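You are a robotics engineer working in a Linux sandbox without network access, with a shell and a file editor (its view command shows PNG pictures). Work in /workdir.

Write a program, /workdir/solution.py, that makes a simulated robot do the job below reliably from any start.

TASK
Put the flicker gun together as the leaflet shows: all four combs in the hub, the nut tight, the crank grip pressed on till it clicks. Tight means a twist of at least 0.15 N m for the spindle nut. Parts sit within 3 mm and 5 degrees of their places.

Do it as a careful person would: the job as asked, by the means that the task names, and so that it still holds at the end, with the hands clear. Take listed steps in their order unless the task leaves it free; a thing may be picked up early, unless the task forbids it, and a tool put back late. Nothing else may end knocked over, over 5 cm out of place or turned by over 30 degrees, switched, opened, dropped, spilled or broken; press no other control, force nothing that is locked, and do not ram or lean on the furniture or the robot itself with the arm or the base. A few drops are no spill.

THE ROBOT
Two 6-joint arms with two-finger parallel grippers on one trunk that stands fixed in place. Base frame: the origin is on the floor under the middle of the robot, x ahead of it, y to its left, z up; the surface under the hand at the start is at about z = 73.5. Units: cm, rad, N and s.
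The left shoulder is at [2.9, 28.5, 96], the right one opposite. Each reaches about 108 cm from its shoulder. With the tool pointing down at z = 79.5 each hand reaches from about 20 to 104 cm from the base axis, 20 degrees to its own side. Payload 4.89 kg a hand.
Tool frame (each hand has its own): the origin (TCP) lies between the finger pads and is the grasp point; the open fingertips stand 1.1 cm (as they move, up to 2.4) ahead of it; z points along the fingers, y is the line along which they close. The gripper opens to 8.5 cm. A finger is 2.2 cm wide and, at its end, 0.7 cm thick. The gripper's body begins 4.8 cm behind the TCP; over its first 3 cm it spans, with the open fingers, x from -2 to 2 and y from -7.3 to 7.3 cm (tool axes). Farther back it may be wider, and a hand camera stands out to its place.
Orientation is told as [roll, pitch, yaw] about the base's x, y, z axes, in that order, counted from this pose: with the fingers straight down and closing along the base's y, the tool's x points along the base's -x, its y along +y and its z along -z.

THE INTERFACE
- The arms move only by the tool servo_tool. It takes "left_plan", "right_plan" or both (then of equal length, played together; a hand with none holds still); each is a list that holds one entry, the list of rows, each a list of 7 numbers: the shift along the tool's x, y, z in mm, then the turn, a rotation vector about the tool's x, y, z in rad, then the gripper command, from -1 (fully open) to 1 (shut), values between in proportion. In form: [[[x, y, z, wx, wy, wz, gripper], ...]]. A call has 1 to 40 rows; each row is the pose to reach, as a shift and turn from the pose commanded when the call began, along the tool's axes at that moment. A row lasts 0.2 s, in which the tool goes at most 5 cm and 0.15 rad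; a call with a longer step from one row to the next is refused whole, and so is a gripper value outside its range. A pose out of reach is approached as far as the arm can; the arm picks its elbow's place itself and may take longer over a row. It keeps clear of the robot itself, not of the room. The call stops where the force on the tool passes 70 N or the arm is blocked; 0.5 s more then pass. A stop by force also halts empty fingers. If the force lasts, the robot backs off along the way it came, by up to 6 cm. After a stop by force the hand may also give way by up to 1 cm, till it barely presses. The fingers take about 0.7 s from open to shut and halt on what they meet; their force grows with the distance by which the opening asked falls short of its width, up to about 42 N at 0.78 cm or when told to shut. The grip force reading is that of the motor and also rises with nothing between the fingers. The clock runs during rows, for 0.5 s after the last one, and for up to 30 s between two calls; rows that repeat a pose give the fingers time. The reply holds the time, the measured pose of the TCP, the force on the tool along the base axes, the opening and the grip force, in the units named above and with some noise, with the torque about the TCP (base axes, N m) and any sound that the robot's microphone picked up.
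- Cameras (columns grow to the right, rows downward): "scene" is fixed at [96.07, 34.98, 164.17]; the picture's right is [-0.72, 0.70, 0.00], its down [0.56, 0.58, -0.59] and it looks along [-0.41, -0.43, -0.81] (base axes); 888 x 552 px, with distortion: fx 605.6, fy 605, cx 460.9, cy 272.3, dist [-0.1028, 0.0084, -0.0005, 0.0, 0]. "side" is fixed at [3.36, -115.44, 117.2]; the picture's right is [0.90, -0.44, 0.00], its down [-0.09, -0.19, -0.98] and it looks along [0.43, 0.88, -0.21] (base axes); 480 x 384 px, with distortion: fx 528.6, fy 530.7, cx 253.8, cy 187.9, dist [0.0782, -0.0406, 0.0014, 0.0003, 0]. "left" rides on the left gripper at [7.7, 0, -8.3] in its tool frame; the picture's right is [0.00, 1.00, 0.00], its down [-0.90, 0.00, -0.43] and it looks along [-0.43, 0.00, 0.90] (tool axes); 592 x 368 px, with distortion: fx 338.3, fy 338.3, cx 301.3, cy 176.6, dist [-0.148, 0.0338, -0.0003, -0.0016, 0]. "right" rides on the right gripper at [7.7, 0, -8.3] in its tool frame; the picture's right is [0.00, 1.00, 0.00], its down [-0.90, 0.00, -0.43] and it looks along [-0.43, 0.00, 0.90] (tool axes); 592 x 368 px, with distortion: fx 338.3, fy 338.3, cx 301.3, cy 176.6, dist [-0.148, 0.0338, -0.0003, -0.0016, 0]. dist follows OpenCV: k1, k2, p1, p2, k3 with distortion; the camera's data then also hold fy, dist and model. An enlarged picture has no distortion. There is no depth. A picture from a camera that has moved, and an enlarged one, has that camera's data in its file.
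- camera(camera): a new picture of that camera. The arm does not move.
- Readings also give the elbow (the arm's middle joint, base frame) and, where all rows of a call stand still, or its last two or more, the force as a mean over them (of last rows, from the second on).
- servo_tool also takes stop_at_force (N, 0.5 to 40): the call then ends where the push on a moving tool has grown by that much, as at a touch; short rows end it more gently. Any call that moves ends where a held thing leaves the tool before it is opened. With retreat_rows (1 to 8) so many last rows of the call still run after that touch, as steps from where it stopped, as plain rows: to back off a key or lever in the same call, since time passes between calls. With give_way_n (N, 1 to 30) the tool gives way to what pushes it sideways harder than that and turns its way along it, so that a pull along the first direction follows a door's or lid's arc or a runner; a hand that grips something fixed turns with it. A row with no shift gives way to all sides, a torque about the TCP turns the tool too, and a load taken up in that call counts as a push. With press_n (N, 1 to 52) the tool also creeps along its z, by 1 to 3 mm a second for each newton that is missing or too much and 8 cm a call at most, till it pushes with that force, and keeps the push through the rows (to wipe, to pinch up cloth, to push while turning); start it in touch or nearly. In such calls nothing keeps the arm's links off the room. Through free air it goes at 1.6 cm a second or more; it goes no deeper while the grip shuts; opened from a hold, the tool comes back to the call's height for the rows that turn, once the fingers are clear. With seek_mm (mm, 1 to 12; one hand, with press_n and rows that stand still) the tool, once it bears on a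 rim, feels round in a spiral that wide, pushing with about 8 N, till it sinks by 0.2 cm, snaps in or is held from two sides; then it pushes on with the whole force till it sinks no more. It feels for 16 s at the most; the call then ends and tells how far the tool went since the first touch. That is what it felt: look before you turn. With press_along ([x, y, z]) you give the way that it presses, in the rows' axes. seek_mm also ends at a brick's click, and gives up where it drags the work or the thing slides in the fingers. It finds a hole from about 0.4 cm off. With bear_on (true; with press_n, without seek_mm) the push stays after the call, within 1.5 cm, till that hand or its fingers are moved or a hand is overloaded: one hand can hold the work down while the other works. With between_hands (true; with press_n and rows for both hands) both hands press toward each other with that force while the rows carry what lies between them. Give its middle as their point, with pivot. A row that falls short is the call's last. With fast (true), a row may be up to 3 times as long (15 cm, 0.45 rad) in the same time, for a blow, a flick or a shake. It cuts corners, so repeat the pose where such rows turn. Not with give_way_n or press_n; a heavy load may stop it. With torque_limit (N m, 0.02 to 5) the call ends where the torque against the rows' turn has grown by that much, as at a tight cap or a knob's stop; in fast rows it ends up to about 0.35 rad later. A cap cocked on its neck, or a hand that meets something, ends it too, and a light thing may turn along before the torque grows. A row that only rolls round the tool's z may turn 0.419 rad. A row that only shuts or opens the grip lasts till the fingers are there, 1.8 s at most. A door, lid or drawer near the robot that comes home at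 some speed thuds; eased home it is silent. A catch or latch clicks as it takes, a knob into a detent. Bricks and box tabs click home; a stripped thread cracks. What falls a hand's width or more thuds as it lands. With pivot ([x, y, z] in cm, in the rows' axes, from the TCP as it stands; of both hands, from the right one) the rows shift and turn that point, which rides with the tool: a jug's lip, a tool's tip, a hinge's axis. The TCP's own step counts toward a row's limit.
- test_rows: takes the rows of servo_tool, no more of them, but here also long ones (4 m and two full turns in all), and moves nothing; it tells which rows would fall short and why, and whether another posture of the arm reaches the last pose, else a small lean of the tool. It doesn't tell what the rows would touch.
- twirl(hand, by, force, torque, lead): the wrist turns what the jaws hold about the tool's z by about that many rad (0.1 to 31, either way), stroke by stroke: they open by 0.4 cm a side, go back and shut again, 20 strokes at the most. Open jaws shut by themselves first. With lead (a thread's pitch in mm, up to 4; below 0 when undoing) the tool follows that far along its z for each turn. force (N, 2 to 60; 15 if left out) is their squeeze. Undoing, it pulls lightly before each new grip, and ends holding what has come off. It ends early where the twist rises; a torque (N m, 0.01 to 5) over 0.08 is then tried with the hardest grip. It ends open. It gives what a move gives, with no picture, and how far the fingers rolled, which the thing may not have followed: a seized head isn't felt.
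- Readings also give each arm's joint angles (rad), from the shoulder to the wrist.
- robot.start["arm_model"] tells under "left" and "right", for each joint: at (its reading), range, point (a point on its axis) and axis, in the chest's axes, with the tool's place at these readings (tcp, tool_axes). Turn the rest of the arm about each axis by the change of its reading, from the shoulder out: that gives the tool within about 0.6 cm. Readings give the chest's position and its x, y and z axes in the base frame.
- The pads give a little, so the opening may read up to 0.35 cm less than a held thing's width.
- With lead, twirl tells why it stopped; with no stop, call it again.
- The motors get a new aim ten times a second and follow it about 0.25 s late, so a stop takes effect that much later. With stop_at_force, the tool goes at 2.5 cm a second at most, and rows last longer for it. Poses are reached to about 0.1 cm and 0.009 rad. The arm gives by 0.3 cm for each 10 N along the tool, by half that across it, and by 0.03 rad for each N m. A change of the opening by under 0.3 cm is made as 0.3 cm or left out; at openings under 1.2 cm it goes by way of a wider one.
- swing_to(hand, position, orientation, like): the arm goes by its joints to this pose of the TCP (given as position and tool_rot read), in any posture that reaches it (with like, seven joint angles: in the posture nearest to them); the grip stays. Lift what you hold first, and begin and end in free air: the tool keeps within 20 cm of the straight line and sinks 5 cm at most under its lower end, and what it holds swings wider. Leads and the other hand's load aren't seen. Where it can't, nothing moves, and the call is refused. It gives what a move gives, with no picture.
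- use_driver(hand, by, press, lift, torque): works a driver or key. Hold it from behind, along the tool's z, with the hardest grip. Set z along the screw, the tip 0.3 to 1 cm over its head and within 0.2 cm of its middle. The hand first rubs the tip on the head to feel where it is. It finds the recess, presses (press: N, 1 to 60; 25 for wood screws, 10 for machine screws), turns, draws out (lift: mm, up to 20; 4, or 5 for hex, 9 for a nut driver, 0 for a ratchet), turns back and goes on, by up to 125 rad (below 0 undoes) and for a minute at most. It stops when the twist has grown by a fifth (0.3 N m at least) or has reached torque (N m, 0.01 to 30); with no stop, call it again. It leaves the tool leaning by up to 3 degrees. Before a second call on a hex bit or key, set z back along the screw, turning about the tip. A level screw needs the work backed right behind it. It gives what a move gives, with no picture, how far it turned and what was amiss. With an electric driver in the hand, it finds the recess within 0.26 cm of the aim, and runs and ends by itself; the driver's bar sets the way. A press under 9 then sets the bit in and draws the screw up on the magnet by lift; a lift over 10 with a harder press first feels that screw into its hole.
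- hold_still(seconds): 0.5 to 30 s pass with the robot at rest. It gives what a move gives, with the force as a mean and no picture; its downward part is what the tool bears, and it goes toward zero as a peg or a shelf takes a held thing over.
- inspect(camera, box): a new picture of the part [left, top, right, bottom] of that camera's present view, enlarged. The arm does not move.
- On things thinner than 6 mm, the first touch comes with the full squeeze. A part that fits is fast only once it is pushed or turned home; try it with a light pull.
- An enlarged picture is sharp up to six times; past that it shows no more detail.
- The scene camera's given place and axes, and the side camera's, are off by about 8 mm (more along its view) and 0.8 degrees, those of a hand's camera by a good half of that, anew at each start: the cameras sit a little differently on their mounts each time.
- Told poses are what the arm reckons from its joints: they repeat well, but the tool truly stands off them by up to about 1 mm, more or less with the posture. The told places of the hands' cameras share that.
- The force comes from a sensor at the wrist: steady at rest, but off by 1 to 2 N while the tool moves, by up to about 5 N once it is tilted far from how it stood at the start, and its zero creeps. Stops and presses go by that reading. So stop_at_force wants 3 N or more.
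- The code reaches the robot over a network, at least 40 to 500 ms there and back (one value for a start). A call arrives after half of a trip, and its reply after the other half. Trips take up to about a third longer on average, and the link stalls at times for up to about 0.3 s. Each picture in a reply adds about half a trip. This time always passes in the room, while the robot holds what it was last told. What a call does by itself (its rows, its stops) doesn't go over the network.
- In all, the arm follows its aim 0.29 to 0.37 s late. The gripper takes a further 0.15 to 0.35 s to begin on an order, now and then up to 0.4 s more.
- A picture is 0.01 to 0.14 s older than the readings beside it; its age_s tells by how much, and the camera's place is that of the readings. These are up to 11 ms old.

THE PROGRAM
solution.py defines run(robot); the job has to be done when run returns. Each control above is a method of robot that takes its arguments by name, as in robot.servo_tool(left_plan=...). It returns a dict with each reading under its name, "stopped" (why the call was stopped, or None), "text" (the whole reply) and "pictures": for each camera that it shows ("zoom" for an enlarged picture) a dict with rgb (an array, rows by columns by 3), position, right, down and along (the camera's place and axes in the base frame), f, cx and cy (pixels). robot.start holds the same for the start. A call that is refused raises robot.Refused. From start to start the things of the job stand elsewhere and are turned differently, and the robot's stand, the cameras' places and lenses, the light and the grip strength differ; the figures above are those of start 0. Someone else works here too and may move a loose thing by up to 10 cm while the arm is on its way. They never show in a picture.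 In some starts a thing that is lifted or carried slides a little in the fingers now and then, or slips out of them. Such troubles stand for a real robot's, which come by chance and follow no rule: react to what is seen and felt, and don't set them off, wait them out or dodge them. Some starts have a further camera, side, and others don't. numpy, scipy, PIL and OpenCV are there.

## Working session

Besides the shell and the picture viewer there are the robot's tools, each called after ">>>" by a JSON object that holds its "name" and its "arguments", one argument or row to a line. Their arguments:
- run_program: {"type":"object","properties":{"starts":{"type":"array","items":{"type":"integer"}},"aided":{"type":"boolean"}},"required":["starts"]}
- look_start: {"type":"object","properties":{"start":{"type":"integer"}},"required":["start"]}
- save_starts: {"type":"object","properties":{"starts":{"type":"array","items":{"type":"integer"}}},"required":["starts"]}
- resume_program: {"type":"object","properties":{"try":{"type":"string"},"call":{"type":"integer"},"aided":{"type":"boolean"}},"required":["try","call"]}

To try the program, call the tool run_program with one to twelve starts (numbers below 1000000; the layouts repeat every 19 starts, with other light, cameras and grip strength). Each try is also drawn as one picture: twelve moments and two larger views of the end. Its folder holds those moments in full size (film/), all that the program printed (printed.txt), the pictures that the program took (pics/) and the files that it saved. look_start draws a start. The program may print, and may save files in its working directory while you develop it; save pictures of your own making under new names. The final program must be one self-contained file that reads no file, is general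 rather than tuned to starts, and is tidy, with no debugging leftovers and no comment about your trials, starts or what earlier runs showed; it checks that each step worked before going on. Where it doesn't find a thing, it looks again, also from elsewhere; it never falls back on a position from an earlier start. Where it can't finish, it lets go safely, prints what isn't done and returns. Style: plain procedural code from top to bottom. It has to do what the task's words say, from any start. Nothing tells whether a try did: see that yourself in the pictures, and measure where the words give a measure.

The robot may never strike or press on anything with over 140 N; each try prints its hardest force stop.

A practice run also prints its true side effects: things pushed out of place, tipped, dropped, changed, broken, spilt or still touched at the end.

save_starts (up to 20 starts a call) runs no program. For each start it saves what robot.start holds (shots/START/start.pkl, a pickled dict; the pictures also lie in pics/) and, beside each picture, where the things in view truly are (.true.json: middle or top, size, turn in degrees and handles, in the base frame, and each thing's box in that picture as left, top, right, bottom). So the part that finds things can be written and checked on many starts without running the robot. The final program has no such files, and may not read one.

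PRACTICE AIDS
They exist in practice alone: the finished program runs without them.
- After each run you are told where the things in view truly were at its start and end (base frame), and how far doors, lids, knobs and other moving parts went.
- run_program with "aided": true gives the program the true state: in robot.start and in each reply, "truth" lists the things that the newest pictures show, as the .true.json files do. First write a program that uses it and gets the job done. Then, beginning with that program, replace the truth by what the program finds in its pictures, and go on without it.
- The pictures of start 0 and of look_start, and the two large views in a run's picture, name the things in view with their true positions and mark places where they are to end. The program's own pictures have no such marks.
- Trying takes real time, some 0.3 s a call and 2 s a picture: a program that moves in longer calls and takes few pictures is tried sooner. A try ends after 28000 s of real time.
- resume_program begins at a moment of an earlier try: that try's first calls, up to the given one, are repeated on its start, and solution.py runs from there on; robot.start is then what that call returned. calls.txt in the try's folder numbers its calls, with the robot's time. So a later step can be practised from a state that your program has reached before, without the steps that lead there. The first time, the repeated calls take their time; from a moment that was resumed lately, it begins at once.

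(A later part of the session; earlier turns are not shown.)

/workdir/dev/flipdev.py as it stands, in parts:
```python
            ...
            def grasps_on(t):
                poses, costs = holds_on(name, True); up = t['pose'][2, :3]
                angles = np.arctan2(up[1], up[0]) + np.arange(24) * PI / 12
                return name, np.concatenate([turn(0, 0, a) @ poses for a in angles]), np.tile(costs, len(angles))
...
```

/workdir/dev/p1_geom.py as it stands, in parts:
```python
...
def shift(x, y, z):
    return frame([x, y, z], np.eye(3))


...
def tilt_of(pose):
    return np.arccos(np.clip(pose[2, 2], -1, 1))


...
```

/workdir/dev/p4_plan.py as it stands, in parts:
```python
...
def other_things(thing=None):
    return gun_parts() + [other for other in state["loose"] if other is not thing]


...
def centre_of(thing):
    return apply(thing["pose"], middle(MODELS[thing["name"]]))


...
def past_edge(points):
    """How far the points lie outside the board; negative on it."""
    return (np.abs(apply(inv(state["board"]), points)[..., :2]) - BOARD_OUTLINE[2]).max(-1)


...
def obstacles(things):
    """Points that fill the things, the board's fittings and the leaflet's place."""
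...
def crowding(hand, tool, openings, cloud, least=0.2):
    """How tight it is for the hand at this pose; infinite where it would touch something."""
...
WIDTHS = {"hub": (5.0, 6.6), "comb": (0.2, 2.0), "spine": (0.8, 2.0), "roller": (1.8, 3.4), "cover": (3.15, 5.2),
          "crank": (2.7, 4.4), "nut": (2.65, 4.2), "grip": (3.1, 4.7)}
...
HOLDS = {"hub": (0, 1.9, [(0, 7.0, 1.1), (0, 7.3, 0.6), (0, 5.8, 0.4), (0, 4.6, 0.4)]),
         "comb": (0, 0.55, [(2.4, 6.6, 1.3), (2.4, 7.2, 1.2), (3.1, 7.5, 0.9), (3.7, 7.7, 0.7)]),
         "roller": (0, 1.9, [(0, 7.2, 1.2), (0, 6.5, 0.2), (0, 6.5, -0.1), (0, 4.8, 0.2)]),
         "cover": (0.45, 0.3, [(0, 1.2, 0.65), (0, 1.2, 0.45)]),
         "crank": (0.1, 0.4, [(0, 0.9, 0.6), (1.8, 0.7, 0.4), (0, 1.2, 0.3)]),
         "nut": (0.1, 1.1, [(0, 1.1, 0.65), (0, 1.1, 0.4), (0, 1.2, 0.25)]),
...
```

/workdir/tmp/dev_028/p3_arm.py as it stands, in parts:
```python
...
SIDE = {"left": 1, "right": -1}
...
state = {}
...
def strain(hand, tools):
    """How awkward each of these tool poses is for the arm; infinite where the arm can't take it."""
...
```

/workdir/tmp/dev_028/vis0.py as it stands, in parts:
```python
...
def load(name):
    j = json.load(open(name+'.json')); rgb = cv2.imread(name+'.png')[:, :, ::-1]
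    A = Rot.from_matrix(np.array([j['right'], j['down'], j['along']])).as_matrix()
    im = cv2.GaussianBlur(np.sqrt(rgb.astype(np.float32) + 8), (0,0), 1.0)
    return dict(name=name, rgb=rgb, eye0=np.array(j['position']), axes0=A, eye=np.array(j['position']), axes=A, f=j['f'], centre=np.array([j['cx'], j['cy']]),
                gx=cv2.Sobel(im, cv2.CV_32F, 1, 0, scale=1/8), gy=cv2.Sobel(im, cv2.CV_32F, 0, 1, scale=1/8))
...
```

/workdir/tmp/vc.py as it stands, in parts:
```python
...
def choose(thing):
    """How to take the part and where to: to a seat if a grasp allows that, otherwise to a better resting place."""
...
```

```bash
cd /workdir; cat dev/p5_see.py
```

```text
# ---------------------------------------------------------------- finding things

# The order of the leaflet.
STEPS = ["hub", "comb", "comb", "comb", "comb", "roller", "cover", "crank", "nut", "grip"]
# Heights above its seat at which a part first meets something on its way down.
ENTRIES = {"hub": (13.2, 12.0), "comb": (8.4,), "roller": (9.7,), "cover": (4.6, 3.4, 1.1), "crank": (2.9, 1.7),
           "nut": (1.1,), "grip": (1.2,)}
# What sets each part off from the table and the board: weights of log red, green and blue, the least width
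# with which it shows, and the height of its middle. The parts are looked for in this order.
LOOKS = {"cover": ((-1, 0.4, 1), 14, 1), "hub": ((-1, 2, -1), 5, 4), "grip": ((1, -2, 1), 3, 2),
         "roller": ((1.5, -0.5, -1), 2, 3), "nut": ((-0.6, 1.9, -1), 2, 1.5), "comb": ((-1, 0, 1), 2.5, 3.5),
         "crank": ((-1, 0, 1), 2.5, 1.5)}
# The support from close by above which a part is taken to be seen, loose and on the gun.
SURE = {"cover": 0.72, "hub": 0.55, "grip": 0.55, "roller": 0.62, "nut": 0.55, "comb": 0.47, "crank": 0.5}
SURE_ON_GUN = {"cover": 0.74, "hub": 0.45, "grip": 0.5, "roller": 0.5, "nut": 0.55, "comb": 0.42, "crank": 0.38}
# The ways in which each part can rest, upright first, as turns about its x and y.
RESTS = {"hub": [(0, 0), (0, PI / 2)], "comb": [(0, 0.044), (PI / 2, 0.075), (0, -PI / 2)],
         "roller": [(0, 0), (0, PI / 2)], "cover": [(0, 0)], "crank": [(0, 0)],
         "nut": [(0, 0), (0, 0.75), (0, PI / 2), (0, PI)], "grip": [(0, 0), (0, 1.5), (0, PI)]}
# The ways in which a part can lean on something.
LEANS = {"comb": [(PI / 2, -1.15), (PI / 2, -0.6), (PI / 2, 1.1), (0.7, 0), (-0.7, 0)], "roller": [(0, 0.8)],
         "crank": [(0.4, 0), (-0.4, 0), (0, 0.2), (0, -0.2)]}


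def next_name():
    return STEPS[len(state["fitted"])]


def fitted(name):
    return [part["pose"] for part in state["fitted"] if part["name"] == name]


def seats_for(name):
    """Every pose in the drum's frame that the next part of this name may take in the gun."""
    quarters = [turn(0, 0, k * PI / 2) for k in range(4)]
    spins = [turn(0, 0, k * PI / 12) for k in range(24)]
    if name == "hub":
        return [shift(0, 0, 0.3) @ quarter for quarter in quarters]
    if name == "comb":
        slots = [fitted("hub")[0] @ quarter @ shift(SLOT_RADIUS, 0, 0) for quarter in quarters]
        return [slot for slot in slots if all(norm(slot[:3, 3] - comb[:3, 3]) > 1 for comb in fitted("comb"))]
    if name == "roller":
        return [shift(*ROLLER_PIN, 0.3) @ spin for spin in spins]
    if name == "cover":
        return [shift(0, 0, 8.9)]
    if name == "crank":
        return [shift(0, 0, 10.6)]
    if name == "nut":
        return [shift(0, 0, 12.4) @ spin for spin in spins]
    return [fitted("crank")[0] @ shift(*CRANK_PIN, 1.0) @ spin for spin in spins]


def distinct_seats(name):
    """The seats that a picture can tell apart."""
    return seats_for(name)[:4 if name == "comb" else 1]


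def hub_twist():
    """How far the hub stands turned within its play on the spindle."""
    return wrap(heading(fitted("hub")[0]), PI / 2)


def gun_model():
    return joined(MODELS["drum"], *[moved(MODELS[part["name"]], part["pose"]) for part in state["fitted"]])


def match_gun(guesses, views, span, leeway, keep):
    """The drum's pose and its support, be the next part on the gun or not."""
    name = next_name()
    models = [gun_model(), joined(gun_model(), moved(MODELS[name], seats_for(name)[0]))]
    return max((match(model, guesses, views, span, leeway, keep) for model in models), key=lambda found: found[1])


def resting(name, rest, place, yaw):
    """The pose of a part that rests on the table or the board with its middle over this place."""
    pose = (shift(*place[:2], 0) @ turn(0, 0, yaw) @ turn(0, rest[1], 0) @ turn(rest[0], 0, 0)
            @ shift(*-middle(MODELS[name])))
    points = points_of(name, pose)
    return shift(0, 0, (floor_under(points) - points[:, 2]).max()) @ pose


def resting_guesses(name, place):
    guesses = []
    for rest in RESTS[name] + LEANS.get(name, []):
        count = {"hub": 6, "roller": 1, "nut": 1, "grip": 1}.get(name, 24) if rest[1] in (0, PI) else 24
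        guesses += [resting(name, rest, place, k * PI / 12) for k in range(count)]
    return guesses


def scan():
    """Wide views that cover the table, from other places at each survey."""
    sway, views = (0, 1, -1, 0.5, -0.5)[state["surveys"] % 5], []
    state["surveys"] += 1
    columns, middle_y = [(40, 0.2), (63, 0.35), (86, 0.6)], state["board"][1, 3] if "drum" in state else 0
    for hand, y, stations in (("right", -47, columns), ("right", -2, columns[::-1]), ("left", 42, columns)):
        use(hand)
        set_opening(hand, FULL_OPENING)
        for x, slant in stations:
            point = np.array([x - 3 * abs(sway), middle_y + y + 6 * sway, TABLE + 2])
            travel(hand, viewpoint(point + [7, 0, 0], 46, 0.25 * sway, slant))
            views.append(look(hand, point + box(-14, 14, -29, 29, 0, 0)))
    return views


def tone_of(view, weights):
    return np.log(cv2.GaussianBlur(view["rgb"].astype(np.float32), (0, 0), 1.2) + 6) @ np.float32(weights)


def find_board(views):
    """The board lies where a rectangle of its size is greyer inside than outside."""
    grid, total = np.mgrid[20:125:0.5, -85:85:0.5, TABLE + 1:TABLE + 2][..., 0].transpose(1, 2, 0), 0
    for view in views:
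        pixels, tone = project(view, grid).astype(np.float32), tone_of(view, (-1, 0, 1))
        total += cv2.remap(np.dstack([tone, np.ones_like(tone)]), pixels[..., 0], pixels[..., 1], cv2.INTER_LINEAR)
    tone, found = total[..., 0] / (total[..., 1] + 1e-3), []
    for yaw in np.arange(-0.3, 0.31, 0.03):
        around = apply(turn(0, 0, -yaw), np.mgrid[-35:35.1:0.5, -55:55.1:0.5, 0:1][..., 0].transpose(1, 2, 0))
        outside = (np.abs(around[..., :2]) - BOARD_OUTLINE[2]).max(-1)
        inner, outer = np.abs(outside + 1.5) < 1.2, np.abs(outside - 1.5) < 1.2
        contrast = cv2.filter2D(tone, -1, inner / inner.sum() - outer / outer.sum())
        found.append((contrast.max(), shift(*grid.reshape(-1, 3)[contrast.argmax()]) @ turn(0, 0, yaw)))
    contrast, board = max(found, key=lambda entry: entry[0])
    if contrast < 0.08:
        raise Trouble("the work board isn't seen")
    return board


def find_gun(views):
    """Look for the gun round the place where it was last seen, at first round the middle of the board."""
    last = state.get("drum", state["board"])
    views = [view for view in views if shows(view, last[:3, 3], 0.55)]
    guesses = [last @ turn(0, 0, yaw) for yaw in np.linspace(-0.6, 0.6, 13)]
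    drum, quality = match_gun(guesses, views, (11, 11, 0), LEVEL * [1, 1, 1, 1, 1, 0.1], 4)
    if quality < 0.25:
        raise Trouble("the drum isn't seen")
    state["drum"] = drum


def views_of(hand, points, margin, slants, things):
    """Pictures of the points from a viewpoint at each of these slants."""
    use(hand)
    set_opening(hand, FULL_OPENING)
    views = []
    for tool in viewpoints(hand, points, 26, slants, things):
        travel(hand, tool)
        views.append(look(hand, points, margin))
    return views


def views_of_gun(hand, slants):
    """Pictures of the gun's top that also show the seats of the next part."""
    name = next_name()
    gun, seats = gun_model()["edges"][::5, :3], np.vstack([points_of(name, seat) for seat in distinct_seats(name)])
    gun, seats = gun[gun[:, 2] > 8], seats[seats[:, 2] > 8.3]
    points = apply(state["drum"], np.vstack([gun, np.resize(seats, (max(len(gun), len(seats)), 3))]))
    views = views_of(hand, points, 2.2, slants, other_things())
    if not views:
        raise Trouble(f"the {hand} camera can't be brought to look at the gun")
    return views


def remounted(view, mount):
    return {**view, "camera": view["tool"] @ mount}


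def fit_mount(views, drum, mount):
    """The drum's pose and the camera's mount that explain all the views; a roll of the camera doesn't show in them."""
    model, views = MODELS["drum"], [remounted(view, mount) for view in views]
    stiffness = 1 / np.r_[LEVEL, FREE * [1, 1, 1e-5, 1, 1, 1]] ** 2
    seen = [match(model, [drum], [view], (2.5, 2.5, 0), np.array([0.01, 0.01, 0.1, 1, 1, 1]))[0] for view in views]
    for reach in (3, 3, 3, 3, 2):
        rows, offsets, weights = [], [], []
        for view, own in zip(views, seen):
            points, slopes, found, weight = edge_equations(model, own, view, reach)
            camera = view["tool"] @ mount
            change = view["camera"] @ inv(camera) @ drum @ inv(own)
            offsets.append(found - (slopes * (apply(change, points) - points)).sum(1))
            rows.append(np.c_[np.cross(points - drum[:3, 3], slopes), slopes,
                              -np.cross(points - camera[:3, 3], slopes) @ camera[:3, :3], -slopes @ camera[:3, :3]])
            weights.append(weight)
        rows, offsets, weights = np.vstack(rows), np.concatenate(offsets), np.concatenate(weights)
        step = robust_solution(rows, offsets, weights, max(reach, np.abs(offsets).mean() * 5), stiffness, np.zeros(12))
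        drum = nudged(drum, step[:6], drum[:3, 3])
        mount = mount @ shift(*step[9:]) @ turn(*step[6:9])
    return drum, mount


def calibrate(hand):
    """Find how the camera sits on the hand, and the drum's pose, from views all round the drum."""
    views = views_of_gun(hand, (0.75, 0.3, 0.3, 0.15))
    drum, mount = fit_mount(views, *fit_mount(views, state["drum"], state[hand]["mount"]))
    if min(support(MODELS["drum"], drum, remounted(view, mount)) for view in views) < 0.4:
        raise Trouble(f"the {hand} camera's views of the drum don't agree")
    state[hand].update(mount=mount, calibrated=True)
    state.update(drum=drum, looked_with=hand)


def inspect_gun(hand):
    """Measure afresh, as this hand sees them, the drum's pose and how the parts sit in their play; gives the views."""
    views = views_of_gun(hand, (0.35, 0.6))
    guesses = [state["drum"] @ turn(0, 0, yaw) for yaw in (0, -0.1, 0.1)]
    drum, quality = match_gun(guesses, views, (1.5, 1.5, 0), LEVEL, 2)
    if quality < 0.35:
        raise Trouble("the drum isn't where it was seen")
    state.update(drum=drum, looked_with=hand)
    for index, part in enumerate(state["fitted"]):
        others = gun_parts()
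        del others[index + 1]
        pose, quality = measure_part(part["name"], part["pose"], views, others)
        if quality > SURE[part["name"]]:
            part["pose"] = seated(pose, part["pose"])
    return views


def seated(pose, seat):
    """The measured pose, made level and put at the seat's height."""
    return shift(pose[0, 3], pose[1, 3], seat[2, 3]) @ turn(0, 0, heading(pose))


def measure_part(name, seat, views, others, highest=0.0):
    """The pose in the drum's frame of a part on its seat or up to highest above it, and its support in the views."""
    sunk = [{**other, "pose": shift(0, 0, -0.15) @ other["pose"]} for other in others]
    model, views = COMB_RIM if name == "comb" else MODELS[name], [behind(view, sunk) for view in views]
    views = [view for view in views if visible_edges(model, state["drum"] @ seat, view)[3].sum() > 100] or views
    guesses = [shift(0, 0, height) @ seat for height in np.arange(0, highest + 0.1, 0.3)]
    guesses += [turn(0, 0, twist) @ seat for twist in (-0.12, -0.06, 0.06, 0.12) if name in ("hub", "comb")]
    leeway, found = np.array([0.02, 0.02, 0.05, 0.05, 0.05, 0.05]), []
    for guess in guesses:
        pose = refine(model, state["drum"] @ guess, views, leeway)
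        found.append((inv(state["drum"]) @ pose, mean_support(model, pose, views) - 0.05 * (guess[2, 3] > seat[2, 3])))
    return max(found, key=lambda entry: entry[1])


def find_on_gun(name, views):
    """If the part shows on or above a seat, note it as a loose thing with that seat, and give it."""
    found = [(*measure_part(name, seat, views, gun_parts(), ENTRIES[name][0]), seat) for seat in distinct_seats(name)]
    pose, quality, seat = max(found, key=lambda entry: entry[1])
    if quality < SURE_ON_GUN[name]:
        return None
    state["loose"].append({"name": name, "pose": state["drum"] @ pose, "seat": seat})
    return state["loose"][-1]


def silhouette(view, points):
    """A mask of the picture that is set inside the points' outline."""
    mask = np.zeros(view["rgb"].shape[:2], np.uint8)
    in_front = apply(inv(view["camera"]), points)[:, 2] > 1
    if in_front.any():
        cv2.fillConvexPoly(mask, cv2.convexHull(project(view, points[in_front]).astype(np.int32)), 1)
    return mask


def unexplored(view):
    """Masks of the board's and of the table's top in the picture, less the fingers and the things that are known."""
    covered = [apply(view["tool"], piece * [1.4, 1, 1] + [0, 0, 0.5]) for piece in gripper_corners(FULL_OPENING)[:6]]
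    covered += [apply(state["board"], box(*bounds, 0, height)) for *bounds, height in FITTINGS]
    for thing in other_things():
        points = points_of(thing["name"], thing["pose"])
        covered.append(np.vstack([points, at_height(points[:, :2], TABLE + 0.5)]))
    free = cv2.dilate(np.max([silhouette(view, points) for points in covered], 0), np.ones((7, 7))) == 0
    board, table = (silhouette(view, apply(state["board"], top.reshape(3, -1).T)) > 0
                    for top in (np.mgrid[-18:19:3, -45:46:3, 0:1], np.mgrid[-44:20:3, -75:76:3, -0.9:0]))
    return free & board, free & table & ~board


def blobs(contrast, size):
    """The strength and the middle pixel of the five clearest patches of about this size."""
    response, found = cv2.GaussianBlur(np.maximum(contrast, -0.05), (0, 0), 0.3 * size), []
    while len(found) < 5 and response.max() > 0.03:
        labels = cv2.connectedComponents(np.uint8(response > 0.5 * response.max()))[1]
        blob = labels == labels.flat[response.argmax()]
        found.append((response.max(), np.argwhere(blob).mean(0)[::-1]))
        response[cv2.dilate(np.uint8(blob), np.ones((int(size) + 5,) * 2)) > 0] = 0
    return found


def sightings(name, views):
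    """Places where something of the part's colour and size shows, the likeliest first."""
    (weights, width, height), found, places = LOOKS[name], [], []
    for hand in SIDE:
        own = [(view, tone_of(view, weights), unexplored(view)) for view in views if view["hand"] == hand]
        grounds = [np.median(np.concatenate([tone[masks[k]] for _, tone, masks in own] + [[0]])) for k in (0, 1)]
        for view, tone, masks in own:
            contrast = sum(mask * (tone - np.float32(ground)) for mask, ground in zip(masks, grounds))
            if name != "cover":
                shade = cv2.medianBlur(np.uint8(np.clip(128 + 100 * contrast, 0, 255)), 121)
                contrast -= (np.float32(shade) - 128) / 100
            size = width * view["f"] * -view["camera"][2, 2] / (view["camera"][2, 3] - TABLE)
            found += [(strength, point_at(view, pixel, TABLE + height)) for strength, pixel in blobs(contrast, size)]
    for _, place in sorted(found, key=lambda entry: -entry[0]):
        if all(norm(place - other) > 3 for other in places):
            places.append(place)
    return places


def nut_either_way(pose, views):
    """The nut's outline is alike from both sides, so the way up that explains more of the picture wins."""
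    model = MODELS["nut"]
    poses = [pose, match(model, [pose @ end_for_end("nut")], views, (0.3, 0.3, 0.6))[0]]
    return max(poses, key=lambda way: sum(support(model, way, view) * visible_edges(model, way, view)[3].sum() ** 0.5
                                          for view in views))


def search(name, guesses, views, span):
    """Match the guesses, then try tipped and spun versions of the best one for as long as that helps."""
    model = MODELS[name]
    pose, quality = match(model, guesses, views, (span, span, 1.0))
    twists = [(0.2, 0, 0), (-0.2, 0, 0), (0, 0.2, 0), (0, -0.2, 0), (0, 0, 0)]
    twists += [(0, 0, k * PI / 12) for k in range(1, 6) if name == "hub"]
    for _ in range(3):
        guesses = [pose @ turned_about(middle(model), *twist) for twist in twists]
        other, better = match(model, guesses, views, (0.6, 0.6, 0.6), keep=len(twists))
        gain = better - quality
        if gain > 0:
            pose, quality = other, better
        if gain < 0.02:
            break
    if name == "nut" and quality > 0:
        pose = nut_either_way(pose, views)
        quality = mean_support(model, pose, views)
    return pose, quality


def close_views(hand, thing, margin):
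    others = other_things(thing)
    views = views_of(hand, points_of(thing["name"], thing["pose"]), margin, (0.6, 0.5), others)
    return [behind(view, others + [{"name": "board", "pose": state["board"]}]) for view in views]


def is_apart(thing, others):
    return all(norm(centre_of(thing) - centre_of(other)) > 2.5 for other in others)


def examine(name, guesses, span):
    """Look from close by, and note the part as a loose thing if it is within span of one of the guesses."""
    thing = {"name": name, "pose": guesses[0]}
    views = close_views(nearer_hand(centre_of(thing)), thing, span + 1)
    thing["pose"], quality = search(name, guesses, views, span)
    points = points_of(name, thing["pose"])
    borne = -0.7 < (points[:, 2] - floor_under(points)).min() < 2.5
    if quality > SURE[name] and borne and is_apart(thing, other_things()):
        state["loose"].append(thing)


def missing(name):
    return STEPS.count(name) - sum(thing["name"] == name for thing in other_things())


def likeness(name, place, views):
    """The support that the part's shape finds near the place, in the view that shows it best."""
    views = [behind(view, other_things()) for view in views if shows(view, place, 0.48)]
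    guesses = resting_guesses(name, place)
    return max([match(MODELS[name], guesses, [view], (3, 3, 0), keep=3)[1] for view in views], default=0)


def find_loose(name, views):
    """Look for the parts of this name that aren't known: combs in their holders first, then where the colour shows."""
    for x, y in HOLDERS:
        if name == "comb" and missing(name):
            examine(name, [state["board"] @ shift(x, y, 0) @ turn(0, 0, -PI / 2) @ turn(0, RESTS[name][0][1], 0)], 1.0)
    places = sightings(name, views)[:14] if missing(name) else []
    if name == "crank":  # Its colour is too dull to rank the places by.
        places.sort(key=lambda place: -likeness(name, place, views))
    for place in places[:4 + missing(name)]:
        if missing(name):
            examine(name, resting_guesses(name, place), 4.0)


def find_fallen(name, views):
    """Look for a part that has come to rest inside the drum or on top of the gun."""
    views, gun = [behind(view, gun_parts()) for view in views], hulls_of(gun_parts())
    namesakes = [other for other in other_things() if other["name"] == name]
    for height in (9.2,) if fitted("cover") else (8.8, 0.3):
        for place in apply(state["drum"], at_height(np.vstack([circle(5, sides=6), [-9, 0]]), 0)):
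            guesses = [shift(0, 0, height) @ guess for guess in resting_guesses(name, place)]
            pose, quality = search(name, guesses, views, 3.0)
            thing, points = {"name": name, "pose": pose}, points_of(name, pose)
            borne = abs(points[:, 2].min() - state["drum"][2, 3] - height) < 0.35
            if quality > SURE[name] + 0.13 and borne and gap(points, gun) > -0.25 and is_apart(thing, namesakes):
                state["loose"].append(thing)
                return


def survey(name):
    """Find the gun and all the parts that are still to go on; the next of them, of this name, may be on it already."""
    views = scan()
    state["loose"] = []
    if "drum" not in state:
        state["board"] = find_board(views)
    find_gun(views)
    for hand in SIDE:
        if not state[hand]["calibrated"]:
            calibrate(hand)
    gun_views = inspect_gun(state["looked_with"])
    find_on_gun(name, gun_views)
    views = [remounted(view, state[view["hand"]]["mount"]) for view in views]
    state["board"][2, 3] = state["drum"][2, 3]
    state["board"] = match(MODELS["board"], [state["board"]], views, (0, 0, 0), LEVEL * [1, 1, 0.3, 1, 1, 0.003])[0]
    for part in LOOKS:
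        find_loose(part, views)
    if missing(name):
        find_fallen(name, gun_views)
```

```bash
cd /workdir; cat runs/031_start167/printed.txt | head -40; grep -n "nut" runs/031_start167/log.txt | head -60; cat dev/dbg.py
```

```text
While fitting the nut: the held part slipped from the fingers.
While fitting the nut: setup done.
While fitting the nut: no grasp on the nut is within reach.
While fitting the nut: no grasp on the nut is within reach.
While fitting the nut: no grasp on the nut is within reach.
While fitting the nut: no grasp on the nut is within reach.
While fitting the nut: no grasp on the nut is within reach.
While fitting the nut: no grasp on the nut is within reach.
While fitting the nut: no grasp on the nut is within reach.
While fitting the nut: no grasp on the nut is within reach.
While fitting the nut: no grasp on the nut is within reach.
While fitting the nut: no grasp on the nut is within reach.
Not fitted: nut, grip.
15:[165|127|c73]    search nut q 0.89 at [66.7 28.3 75.2] centre [66.52 28.68 75.21] tilt 1 true [([66.5, 28.7, 75.2], 164.0, 0)] v029
119:[872|1048|c365] == nut
120:[872|1048|c365] SETUP nut
121:[887|1058|c371]    take nut q 0.73 change [0.07 0.01 0.06] lean -0.3 -1.0 head 0.0 v107
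122:[899|1065|c375]    take nut q 0.70 change [-0.07 0.05 -0.06] lean 0.2 -0.4 head -0.0 v108
126:[951|1119|c396]    take nut q 0.72 change [0.11 -0.10 0.04] lean -1.5 0.1 head -0.0 v112
127:[962|1126|c400]    take nut q 0.66 change [-0.03 0.03 -0.01] lean 0.0 0.1 head -0.0 v113
136:[1034|1195|c433]    measured nut q 0.09 [0.00 -0.00 -0.00] lean -0.0 0.0 head -0.0 [([60.2, 7.7, 74.7], -102.0, 90)]
140:[1071|1219|c445]    search nut q 0.78 at [60.4  8.5 74.3] centre [60.2   7.62 74.75] tilt 90 true [([60.2, 7.7, 74.7], -102.0, 90)] v128
154:[1202|1340|c500]    measured nut q 0.26 [-0.00 -0.02 -0.00] lean 0.1 -0.1 head -0.0 [([60.2, 7.7, 74.7], -102.0, 90)]
158:[1235|1362|c512]    search nut q 0.69 at [60.6  7.2 74.8] centre [60.16  7.65 74.69] tilt 90 true [([60.2, 7.7, 74.7], -102.0, 90)] v148
160:[1235|1363|c512] TROUBLE no grasp on the nut is within reach < choose<place_part<install<assemble
166:[1291|1409|c537]    measured nut q 0.15 [-0.00 -0.00 -0.00] lean 0.0 -0.0 head -0.0 [([60.2, 7.7, 74.7], -102.0, 90)]
170:[1318|1427|c548]    search nut q 0.72 at [60.3  7.7 74.3] centre [60.16  7.66 74.75] tilt 90 true [([60.2, 7.7, 74.7], -102.0, 90)] v163
172:[1318|1427|c548] TROUBLE no grasp on the nut is within reach < choose<place_part<install<assemble
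178:[1375|1475|c573]    measured nut q 0.18 [0.02 -0.01 -0.00] lean 0.0 0.0 head -0.0 [([60.2, 7.7, 74.7], -102.0, 90)]
182:[1402|1494|c584]    search nut q 0.73 at [60.3  7.6 74.3] centre [60.17  7.69 74.79] tilt 90 true [([60.2, 7.7, 74.7], -102.0, 90)] v178
184:[1402|1494|c584] TROUBLE no grasp on the nut is within reach < choose<place_part<install<assemble
190:[1454|1540|c608]    measured nut q 0.29 [-0.00 -0.03 -0.01] lean 0.2 -0.1 head -0.0 [([60.2, 7.7, 74.7], -102.0, 90)]
194:[1480|1557|c619]    search nut q 0.71 at [60.3  7.7 74.3] centre [60.14  7.68 74.81] tilt 90 true [([60.2, 7.7, 74.7], -102.0, 90)] v193
196:[1480|1557|c619] TROUBLE no grasp on the nut is within reach < choose<place_part<install<assemble
202:[1533|1602|c643]    measured nut q 0.12 [-0.00 -0.01 0.60] lean 0.0 -0.0 head -0.0 [([60.2, 7.7, 74.7], -102.0, 90)]
206:[1559|1619|c654]    search nut q 0.78 at [60.3  8.5 74.3] centre [60.19  7.66 74.77] tilt 90 true [([60.2, 7.7, 74.7], -102.0, 90)] v208
208:[1559|1620|c654] TROUBLE no grasp on the nut is within reach < choose<place_part<install<assemble
214:[1623|1671|c681]    measured nut q 0.18 [0.01 0.00 -0.00] lean -0.0 0.0 head 0.0 [([60.2, 7.7, 74.7], -102.0, 90)]
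218:[1656|1693|c693]    search nut q 0.80 at [60.5  7.2 74.7] centre [60.18  7.63 74.8 ] tilt 90 true [([60.2, 7.7, 74.7], -102.0, 90)] v223
220:[1656|1693|c693] TROUBLE no grasp on the nut is within reach < choose<place_part<install<assemble
226:[1712|1741|c718]    measured nut q 0.10 [-0.00 -0.00 -0.00] lean 0.0 0.0 head -0.0 [([60.2, 7.7, 74.7], -102.0, 90)]
230:[1738|1759|c729]    search nut q 0.76 at [60.4  7.7 74.3] centre [60.18  7.68 74.71] tilt 90 true [([60.2, 7.7, 74.7], -102.0, 90)] v238
232:[1738|1759|c729] TROUBLE no grasp on the nut is within reach < choose<place_part<install<assemble
238:[1795|1806|c754]    measured nut q 0.20 [0.01 -0.00 0.00] lean 0.0 0.0 head -0.0 [([60.2, 7.7, 74.7], -102.0, 90)]
242:[1823|1824|c765]    search nut q 0.69 at [60.3  7.6 74.3] centre [60.2   7.7  74.68] tilt 90 true [([60.2, 7.7, 74.7], -102.0, 90)] v253
244:[1823|1825|c765] TROUBLE no grasp on the nut is within reach < choose<place_part<install<assemble
250:[1875|1869|c789]    measured nut q 0.29 [-0.00 -0.03 -0.00] lean 0.2 -0.0 head -0.0 [([60.2, 7.7, 74.7], -102.0, 90)]
254:[1903|1887|c800]    search nut q 0.70 at [60.3  7.7 74.3] centre [60.17  7.69 74.74] tilt 90 true [([60.2, 7.7, 74.7], -102.0, 90)] v268
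256:[1903|1888|c800] TROUBLE no grasp on the nut is within reach < choose<place_part<install<assemble
262:[1955|1929|c824]    measured nut q 0.14 [0.00 -0.00 0.00] lean -0.0 -0.0 head -0.0 [([60.2, 7.7, 74.7], -102.0, 90)]
266:[1982|1946|c835]    search nut q 0.77 at [60.2  8.5 74.3] centre [60.17  7.68 74.76] tilt 90 true [([60.2, 7.7, 74.7], -102.0, 90)] v283
268:[1982|1947|c835] TROUBLE no grasp on the nut is within reach < choose<place_part<install<assemble


import pickle, time, json, sys, traceback
DBG = {'n': 0, 't0': time.time(), 'tag': 'x', 'calls': 0}
NAMES = {'slotted hub':'hub','spring comb':'comb','flick roller':'roller','side cover':'cover','crank':'crank','spindle nut':'nut','crank grip':'grip','gun drum':'drum','flicker gun work board':'board'}
def fmt(T):
    return '[%.2f %.2f %.2f] lean %.1f %.1f head %.1f' % (*T[:3, 3], *np.degrees(lean_of(T[:3, 2]))[:2], np.degrees(heading(T)))
def log(*a):
    with open('log.txt', 'a') as f: print('[%.0f|%.0f|c%d]' % (state['reply']['t'], time.time()-DBG['t0'], DBG['calls']), *a, file=f)
def true_things(reply=None):
    t = (reply or state['reply']).get('truth') or []
    return t['things'] if isinstance(t, dict) else t
def tr(name, near=None):
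    ts = [(t['centre'], t['yaw'], t['tilt']) for t in true_things() if NAMES.get(t['name']) == name]
    return ts if near is None else sorted(ts, key=lambda t: norm(np.array(t[0]) - near))[:1]
def wrapped(f):
    name = f.__name__[2:]; inner = globals()[name]
    globals()[name] = lambda *a, **k: f(inner, *a, **k)
class Spy:
    def __init__(self, robot): self.robot = robot; self.Refused = robot.Refused; self.start = robot.start
    def __getattr__(self, control):
        def f(**k):
            DBG['calls'] += 1; r = getattr(self.robot, control)(**k)
            extra = [l for l in r['text'].split('\n') if not l.startswith(('left', 'right', 'chest', 't:'))]
            if control not in ('inspect', 'camera') and extra and not (len(extra) == 1 and 'changed by as much' in extra[0]): log('   >', control, [l[:200] for l in extra], k.get('press_n', ''))
            return r
        return f
_init = Trouble.__init__
def _trouble(self, text): _init(self, text); log('TROUBLE', text, '<', '<'.join(f.name for f in traceback.extract_stack()[-2:-12:-1] if not f.name.startswith(('w_', '<'))))
Trouble.__init__ = _trouble
def callers(): return [f.name for f in traceback.extract_stack()[::-1] if not f.name.startswith(('w_', '<', 'callers'))]
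@wrapped
def w_look(inner, hand, *a, **k):
    v = inner(hand, *a, **k); DBG['n'] += 1
    caller = [c for c in callers() if c not in ('views_of', 'views_of_gun', 'close_views')][0]
    v['id'] = 'v%03d_%s_%s' % (DBG['n'], DBG['tag'], caller)
    keep = {k: x for k, x in v.items() if k not in ('gx', 'gy', 'maps')}
    keep.update(truth=true_things(), mount=state[hand]['mount'], held=state[hand]['held'], drum=state.get('drum'), board=state.get('board'), fitted=state['fitted'], loose=state['loose'], width=float(reading(hand, 'width')))
    pickle.dump(keep, open(v['id'] + '.pkl', 'wb'))
    return v
def draw(model, pose, views, suffix=''):
    for v in views:
        im = np.ascontiguousarray(v['rgb'][:, :, ::-1])
        for x, y in visible_edges(model, pose, v)[1]: cv2.circle(im, (int(x*16), int(y*16)), 11, (0, 255, 0), -1, cv2.LINE_AA, 4)
        cv2.imwrite(v['id'] + suffix + '.jpg', im)
@wrapped
def w_match(inner, model, guesses, views, *a, **k):
    pose, q = inner(model, guesses, views, *a, **k); cs = callers(); caller = cs[cs[0] == 'match_gun']
    if views and caller in ('check_seat', 'take', 'inspect_gun', 'find_gun', 'survey'):
        log('  ', caller, next((n for n, m in MODELS.items() if m is model), 'gun'), 'q %.2f' % q, 'change', fmt(inv(guesses[len(guesses)//2 if caller == 'find_gun' else 0]) @ pose), views[-1]['id'][:4])
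        draw(model, pose, views)
    return pose, q
@wrapped
def w_search(inner, name, guesses, views, span):
    pose, q = inner(name, guesses, views, span); c = apply(pose, middle(MODELS[name])); draw(MODELS[name], pose, views)
    log('   search', name, 'q %.2f' % q, 'at', apply(guesses[0], middle(MODELS[name])).round(1), 'centre', c.round(2), 'tilt %.0f' % np.degrees(tilt_of(pose)), 'true', tr(name, c), views[-1]['id'][:4] if views else None); return pose, q
@wrapped
def w_choose(inner, thing):
    t = time.process_time(); r = inner(thing)
    def d(T): return 'tilt %.0f str %.1f roll %.2f' % (np.degrees(np.arccos(min(1, -T[2,2]))), wrist(r['hand'], T[:3,3], T[:3,2])[0], wrist_roll(r['hand'], T))
    log('   plan', 'direct' if 'seat' in r else 'RELAY ' + fmt(r['goal']), r['hand'], r['kind'], 'cost %.1f' % r['cost'], 'grasp', fmt(r['grasp'] @ DOWN), '| pick', d(r['pose'] @ r['grasp']), '| put', d(r['goal'] @ r['grasp']), 'cpu %.1f' % (time.process_time()-t)); return r
@wrapped
def w_lower(inner, hand, depth, slow, force):
    r = inner(hand, depth, slow, force); held = state[hand]['held']
    where = fmt(held_pose(hand) @ inv(DBG['goal']) @ shift(*DBG['goal'][:3, 3]) - shift(*DBG['goal'][:3, 3]) + np.eye(4)) if held and 'goal' in DBG else reading(hand, 'position')
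    log('   lower', bool(r), where, 'F', reading(hand, 'ft_force'), 'w', reading(hand, 'width')); return r
@wrapped
def w_sink(inner, hand, goal, *a, **k):
    DBG['goal'] = goal; return inner(hand, goal, *a, **k)
@wrapped
def w_seen_in_hand(inner, held, views):
    t = time.process_time(); pose, q = inner(held, views); model = MODELS[held['name']]; c = apply(views[-1]['tool'] @ pose, middle(model))
    for v in views: draw(model, v['tool'] @ pose, [v])
    log('   hold q %.2f' % q, fmt(inv(held['pose']) @ pose), 'w', reading(views[0]['hand'], 'width'), 'believed', c.round(2), tr(held['name'], c), views[-1]['id'][:4], 'cpu %.0f' % (time.process_time()-t)); return pose, q
@wrapped
def w_measure_part(inner, name, seat, views, others, *a):
    pose, q = inner(name, seat, views, others, *a)
    if a and (q > 0.3 or name != 'comb'): draw(MODELS[name], state['drum'] @ pose, [behind(v, others) for v in views], '_part')
    if (a and (q > 0.3 or name != 'comb')) or (not a and name == 'hub'): log('   measured' if a else '     again', name, 'q %.2f' % q, fmt(inv(seat) @ pose), tr(name, apply(state['drum'] @ pose, middle(MODELS[name]))) if a else '')
    return pose, q
@wrapped
def w_square_up(inner, hand):
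    log('> square_up  ', 'twist %.1f' % np.degrees(hub_twist()))
    inner(hand)
@wrapped
def w_calibrate(inner, hand):
    inner(hand); m = inv(CAMERA) @ state[hand]['mount']; log('calibrated', hand, m[:3,3].round(2), np.degrees(rotvec(m)).round(2), 'drum', fmt(state['drum']), tr('drum'))
@wrapped
def w_survey(inner, name):
    DBG['tag'] = 'survey'; inner(name); DBG['tag'] = name; save_state()
    log('surveyed', 'board', fmt(state['board']), 'missing', [n for n in LOOKS if missing(n)])
@wrapped
def w_assemble(inner, name):
    DBG['tag'] = name; save_state(); log('==', name); return inner(name)
def save_state():
    keep = {k: v for k, v in state.items() if k not in ('robot', 'reply')}
    pickle.dump(keep, open('state_c%d.pkl' % DBG['calls'], 'wb'))
@wrapped
def w_run(inner, robot):
    try: inner(Spy(robot))
    except Exception: log('CRASH', traceback.format_exc()); print(traceback.format_exc()[-500:])
    log('end', len(state['fitted']))
```

```bash
cd /workdir; cat > tmp/plie.py <<'EOF'
import glob, time, pickle, sys
for _f in sorted(glob.glob('/workdir/dev/p[0-9]_*.py')): exec(open(_f).read())
if len(sys.argv)>1:
    for n in ('nut','grip'):
        a,b,c=HOLDS[n]; HOLDS[n]=(a,float(sys.argv[1]),c)
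state.update(pickle.load(open('runs/031_start167/state_c512.pkl','rb')))
th=[t for t in state['loose'] if t['name']=='nut'][0]
print(th['pose'].round(2), state['board'][:3,3], past_edge(centre_of(th)))
kind,grasps,costs=grasps_on(th)
picks=th['pose']@grasps
cloud=obstacles(other_things(th))
tl=lambda T:np.degrees(np.arccos(np.clip(-T[2,2],-1,1)))
ok=[]
for i,p in enumerate(picks):
    if abs(p[2,1])>0.72: continue
    for h in SIDE:
        s=strain(h,shift(0,0,2)@p[None])[0]
        if np.isfinite(s):
            c=crowding(h,p,WIDTHS['nut'],cloud)
            if np.isfinite(c): ok.append((round(s+c,1),h,round(tl(p)),round(tl(grasps[i]))))
print(len(picks),len(ok),sorted(ok)[:10])
for _ in range(4):
    state['loose']=[t for t in state['loose'] if t['name']!='nut']+[th]; t=time.process_time()
    try: r=choose(th)
    except Trouble: print('none'); break
    print('%s tilt->%.0f tool %.0f/%.0f cost %.1f cpu %.0f'%('D' if 'seat' in r else 'R',np.degrees(tilt_of(r['goal'])),tl(r['pose']@r['grasp']),tl(r['goal']@r['grasp']),r['cost'],time.process_time()-t), r['goal'][:3,3].round(1))
    if 'seat' in r: break
    th={'name':'nut','pose':r['goal']}
EOF
python3 tmp/plie.py; python3 tmp/plie.py 1.9; grep -n "nut" dev/p1_geom.py; sed -n 1,217p dev/p3_arm.py
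```

```text
[[-1.000e-02  2.100e-01  9.800e-01  5.938e+01]
 [ 0.000e+00  9.800e-01 -2.100e-01  7.810e+00]
 [-1.000e+00  0.000e+00 -1.000e-02  7.469e+01]
 [ 0.000e+00  0.000e+00  0.000e+00  1.000e+00]] [79.83281466 -9.05807417 74.44152711] 1.6376586829570812
1080 0 []
none
[[-1.000e-02  2.100e-01  9.800e-01  5.938e+01]
 [ 0.000e+00  9.800e-01 -2.100e-01  7.810e+00]
 [-1.000e+00  0.000e+00 -1.000e-02  7.469e+01]
 [ 0.000e+00  0.000e+00  0.000e+00  1.000e+00]] [79.83281466 -9.05807417 74.44152711] 1.6376586829570812
1080 0 []
none
1:"""Put the flicker gun together: hub, four combs, roller, cover, crank, nut, grip.
236:def nut_model():
253:          "cover": cover_model(), "crank": crank_model(), "nut": nut_model(), "grip": grip_model(),
# ---------------------------------------------------------------- the arms and their cameras

SIDE = {"left": 1, "right": -1}
FULL_OPENING = 8.52
MAX_STRETCH, MAX_ROLL, MAX_TILT = 81.0, 3.0, 1.1
CAMERA_PITCH = 0.445
CAMERA = frame([7.7, 0, -8.3], np.array([[0, -np.cos(CAMERA_PITCH), -np.sin(CAMERA_PITCH)], [1, 0, 0],
                                         [0, -np.sin(CAMERA_PITCH), np.cos(CAMERA_PITCH)]]))
TABLE = 73.5
state = {}


class Trouble(Exception):
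    """A step didn't work; the text says what was seen or felt."""


def call(control, **arguments):
    robot = state["robot"]
    try:
        reply = getattr(robot, control)(**arguments)
    except robot.Refused as refusal:
        raise Trouble(f"{control} was refused: {refusal}") from None
    if "left_position" in reply:
        state["reply"] = reply
    if any(text.startswith("heard") and ("snap" in text or "click" in text) for text in reply["text"].splitlines()):
        state["clicked"] = True
    if "left the tool" in str(reply.get("stopped")):
        raise Trouble("the held part slipped from the fingers")
    return reply


def reading(hand, name):
    return np.array(state["reply"][f"{hand}_{name}"], float)


def tool_pose(hand):
    axes = Rotation.from_euler("xyz", reading(hand, "tool_rot")).as_matrix()
    return frame(reading(hand, "position"), axes) @ DOWN


def wrist(hand, point, direction):
    """For a TCP and the way the fingers point: the arm's stretch, the wrist's outward axis and its joints' places."""
    last = point - 24.2 * direction
    x, y, _ = np.moveaxis(last - state[hand]["shoulder"], -1, 0)
    bearing = np.arctan2(y, x) + SIDE[hand] * np.arcsin(np.minimum(13.4 / np.hypot(x, y), 1))
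    across = np.stack([-np.sin(bearing), np.cos(bearing), 0 * bearing], -1)
    outward = unit(np.cross(direction, across))
    first = last - 10 * outward + SIDE[hand] * 13.4 * across
    return norm(first - state[hand]["shoulder"], axis=-1), outward, np.stack([first, last - 10 * outward, last], -2)


def wrist_roll(hand, tool):
    outward = wrist(hand, tool[..., :3, 3], tool[..., :3, 2])[1]
    return np.arctan2((outward * tool[..., :3, 1]).sum(-1), -(outward * tool[..., :3, 0]).sum(-1))


def strain(hand, tools):
    """How awkward each of these tool poses is for the arm; infinite where the arm can't take it."""
    stretch, _, joints = wrist(hand, tools[..., :3, 3], tools[..., :3, 2])
    roll, tilt = wrist_roll(hand, tools), np.arccos(np.clip(-tools[..., 2, 2], -1, 1))
    points = np.concatenate([joints, tools[..., None, :3, 3]], -2)
    to_other_shoulder = norm(points[..., :2] - state[hand]["shoulder"][:2] * [1, -1], axis=-1).min(-1)
    possible = ((stretch < MAX_STRETCH) & (stretch > 18) & (np.abs(roll) < MAX_ROLL) & (tilt < MAX_TILT)
                & (points[..., 0].min(-1) > 17) & (to_other_shoulder > 32) & (joints[..., 2].min(-1) > TABLE + 9))
    cost = (tilt / 0.6) ** 2 + (np.maximum(stretch - 77, 0) / 6) ** 2 + 0.2 * (roll / MAX_ROLL) ** 2
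    return np.where(possible, cost, np.inf)


def posed(hand, point, lean, roll):
    """The tool pose with this lean and wrist roll, leaned outward as much more as it takes to reach the point."""
    for _ in range(120):
        direction = -turn(*lean)[:3, 2]
        stretch, outward, _ = wrist(hand, point, direction)
        if stretch < MAX_STRETCH + 0.3:
            break
        lean = lean + 0.005 * unit(np.cross(outward, UP))
    x = -outward * np.cos(roll) - np.cross(direction, outward) * np.sin(roll)
    return frame(point, np.c_[x, np.cross(direction, x), direction])


def path(hand, start, goal, step):
    """Tool poses on the line from start to goal; the wrist turns the way that stays inside its range."""
    ends = np.array([[*pose[:3, 3], *lean_of(-pose[:3, 2]), wrist_roll(hand, pose)] for pose in (start, goal)])
    count = int(norm(goal[:3, 3] - start[:3, 3]) / step) + 1
    while True:
        poses = [posed(hand, p[:3], p[3:6], p[6]) for p in np.linspace(*ends, count + 1)[1:]]
        widest = max(norm(rotvec(inv(a) @ b)) for a, b in zip([start] + poses, poses))
        if widest < 0.135 or count > 80:
            return poses
        count = int(count * widest / 0.13) + 1


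def rows_for(hand, start, poses):
    steps = [inv(start) @ pose for pose in poses]
    return [[[*map(float, 10 * s[:3, 3]), *map(float, rotvec(s)), state[hand]["grip"]] for s in steps]]


def follow(hand, poses, **options):
    """Play the poses in as many calls as they take; gives the reason if the arm was stopped."""
    start, stopped = tool_pose(hand), None
    while poses and not stopped:
        turned = np.cumsum([norm(rotvec(inv(a) @ b)) for a, b in zip([start] + poses, poses)])
        count = min(int((turned < 2.9).sum()), 40)
        stopped = call("servo_tool", **{hand + "_plan": rows_for(hand, start, poses[:count])}, **options)["stopped"]
        start, poses = poses[count - 1], poses[count:]
    return stopped


def move(hand, goal, step=3.5, **options):
    return follow(hand, path(hand, tool_pose(hand), goal, step), **options)


def rise(hand, height, step=1.0, **options):
    return move(hand, shift(0, 0, height) @ tool_pose(hand), step, **options)


def lower(hand, depth, slow_at, force):
    """Go straight down until the force has grown by so much, gently near the depths at which a touch is expected."""
    depths, start = [0.05], tool_pose(hand)
    while depths[-1] < depth:
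        gentle = any(-0.8 < depths[-1] - touch < 0.25 for touch in slow_at)
        depths.append(min(depths[-1] + (0.07 if gentle else 0.3), depth))
    return follow(hand, [shift(0, 0, -d) @ start for d in depths], stop_at_force=force)


def set_opening(hand, opening):
    grip = float(np.clip(1 - 2 * opening / FULL_OPENING, -1, 1))
    if grip != state[hand]["grip"]:
        state[hand]["grip"] = grip
        follow(hand, [tool_pose(hand)])


def hand_points(hand):
    """Corners of the hand and points of what it holds, in the tool frame."""
    points = np.vstack(gripper_corners(float(reading(hand, "width"))))
    held = state[hand]["held"]
    return np.vstack([points, points_of(held["name"], held["pose"])]) if held else points


def travel(hand, goal):
    """Go to the goal with the hand and its load above everything on the table on the way."""
    start, points = tool_pose(hand), hand_points(hand)
    hang = max(pose[2, 3] - apply(pose, points)[:, 2].min() for pose in [start] + path(hand, start, goal, 10))
    poses, height = [start], ceiling() + hang
    for end in (start, goal):
        above = shift(0, 0, max(height - end[2, 3], 0)) @ end
        poses += path(hand, poses[-1], above, 3.5)
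    stopped = follow(hand, poses[1:] + poses[-1:])
    if not stopped and above[2, 3] > goal[2, 3] + 0.1:
        stopped = move(hand, goal, 1.0, stop_at_force=12)
    miss = norm(reading(hand, "position") - goal[:3, 3])
    if miss > 1.5 and not stopped:
        reached = np.argmin([norm(pose[:3, 3] - reading(hand, "position")) for pose in poses])
        move(hand, poses[max(reached - 3, 0)], 1.0, stop_at_force=12)
    if miss > 1.5 or stopped:
        raise Trouble(f"the {hand} arm stopped {miss:.1f} cm short of its goal: {stopped}")


def park(hand):
    rest = posed(hand, np.array([40.0, 53 * SIDE[hand], 108]), np.zeros(3), 0)
    if norm(reading(hand, "position") - rest[:3, 3]) > 3:
        travel(hand, rest)


def use(hand):
    """Make room for this hand."""
    for other in SIDE:
        if other != hand:
            park(other)


def settle(hand, goal, point=(0, 0, 0), within=0.03):
    """Correct the pose until a point of the tool frame is at its goal sideways, leaned if the reach asks for it."""
    leaned = posed(hand, goal[:3, 3], lean_of(-goal[:3, 2]), wrist_roll(hand, goal))
    goal = shift(*(apply(goal, point) - apply(leaned, point))) @ leaned
    for _ in range(5):
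        now = tool_pose(hand)
        miss = apply(goal, point) - apply(now, point)
        angle = norm(rotvec(inv(now) @ goal))
        if norm(miss[:2]) < within and abs(miss[2]) < 0.12 and angle < 0.009:
            break
        move(hand, goal if angle >= 0.009 else shift(*miss) @ now)


def look(hand, points, margin=0.0):
    """An enlarged picture that frames the points, with the margin in cm around them."""
    lens = state[hand]["lens"]
    size = np.array(lens["rgb"].shape[1::-1])
    local = apply(inv(tool_pose(hand) @ state[hand]["mount"]), np.reshape(points, (-1, 3)))
    depth = np.maximum(local[:, 2:], 1)
    rays = np.clip(local[:, :2] / depth, -1.1, 1.1)
    r2 = (rays ** 2).sum(1, keepdims=True)
    k1, k2 = lens["dist"][:2]
    pixels = rays * (1 + k1 * r2 + k2 * r2 ** 2) * lens["f"] + [lens["cx"], lens["cy"]]
    rim = margin * lens["f"] / depth
    low, high = np.clip((pixels - rim).min(0), 0, size), np.clip((pixels + rim).max(0), 0, size)
    half = np.clip(((high - low) / size).max(), 0.2, 1) * size / 2
    centre = np.clip((low + high) / 2, half, size - half)
    bounds = [int(round(v)) for v in (*(centre - half), *(centre + half))]
    picture = call("inspect", camera=hand, box=bounds)["pictures"]["zoom"]
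    tool, fingers = tool_pose(hand), gripper_hulls(round(float(reading(hand, "width")), 1))[:6]
    return {"rgb": picture["rgb"], "size": np.array(picture["rgb"].shape[1::-1]), "f": picture["f"],
            "centre": np.array([picture["cx"], picture["cy"]]), "hand": hand, "tool": tool,
            "camera": tool @ state[hand]["mount"], "blockers": moved_hulls(fingers, tool), **gradients(picture["rgb"])}


def behind(view, things):
    """The view, with these things taken to hide what lies behind them."""
    return {**view, "blockers": view["blockers"] + hulls_of(things)}


def viewpoint(point, distance, yaw, slant):
    """The tool pose whose camera looks at the point from that far, slanted from the vertical."""
    tool = pointing(point, yaw, CAMERA_PITCH - slant)
    return shift(*(point - apply(tool @ CAMERA, [0, 0, distance]))) @ tool
```

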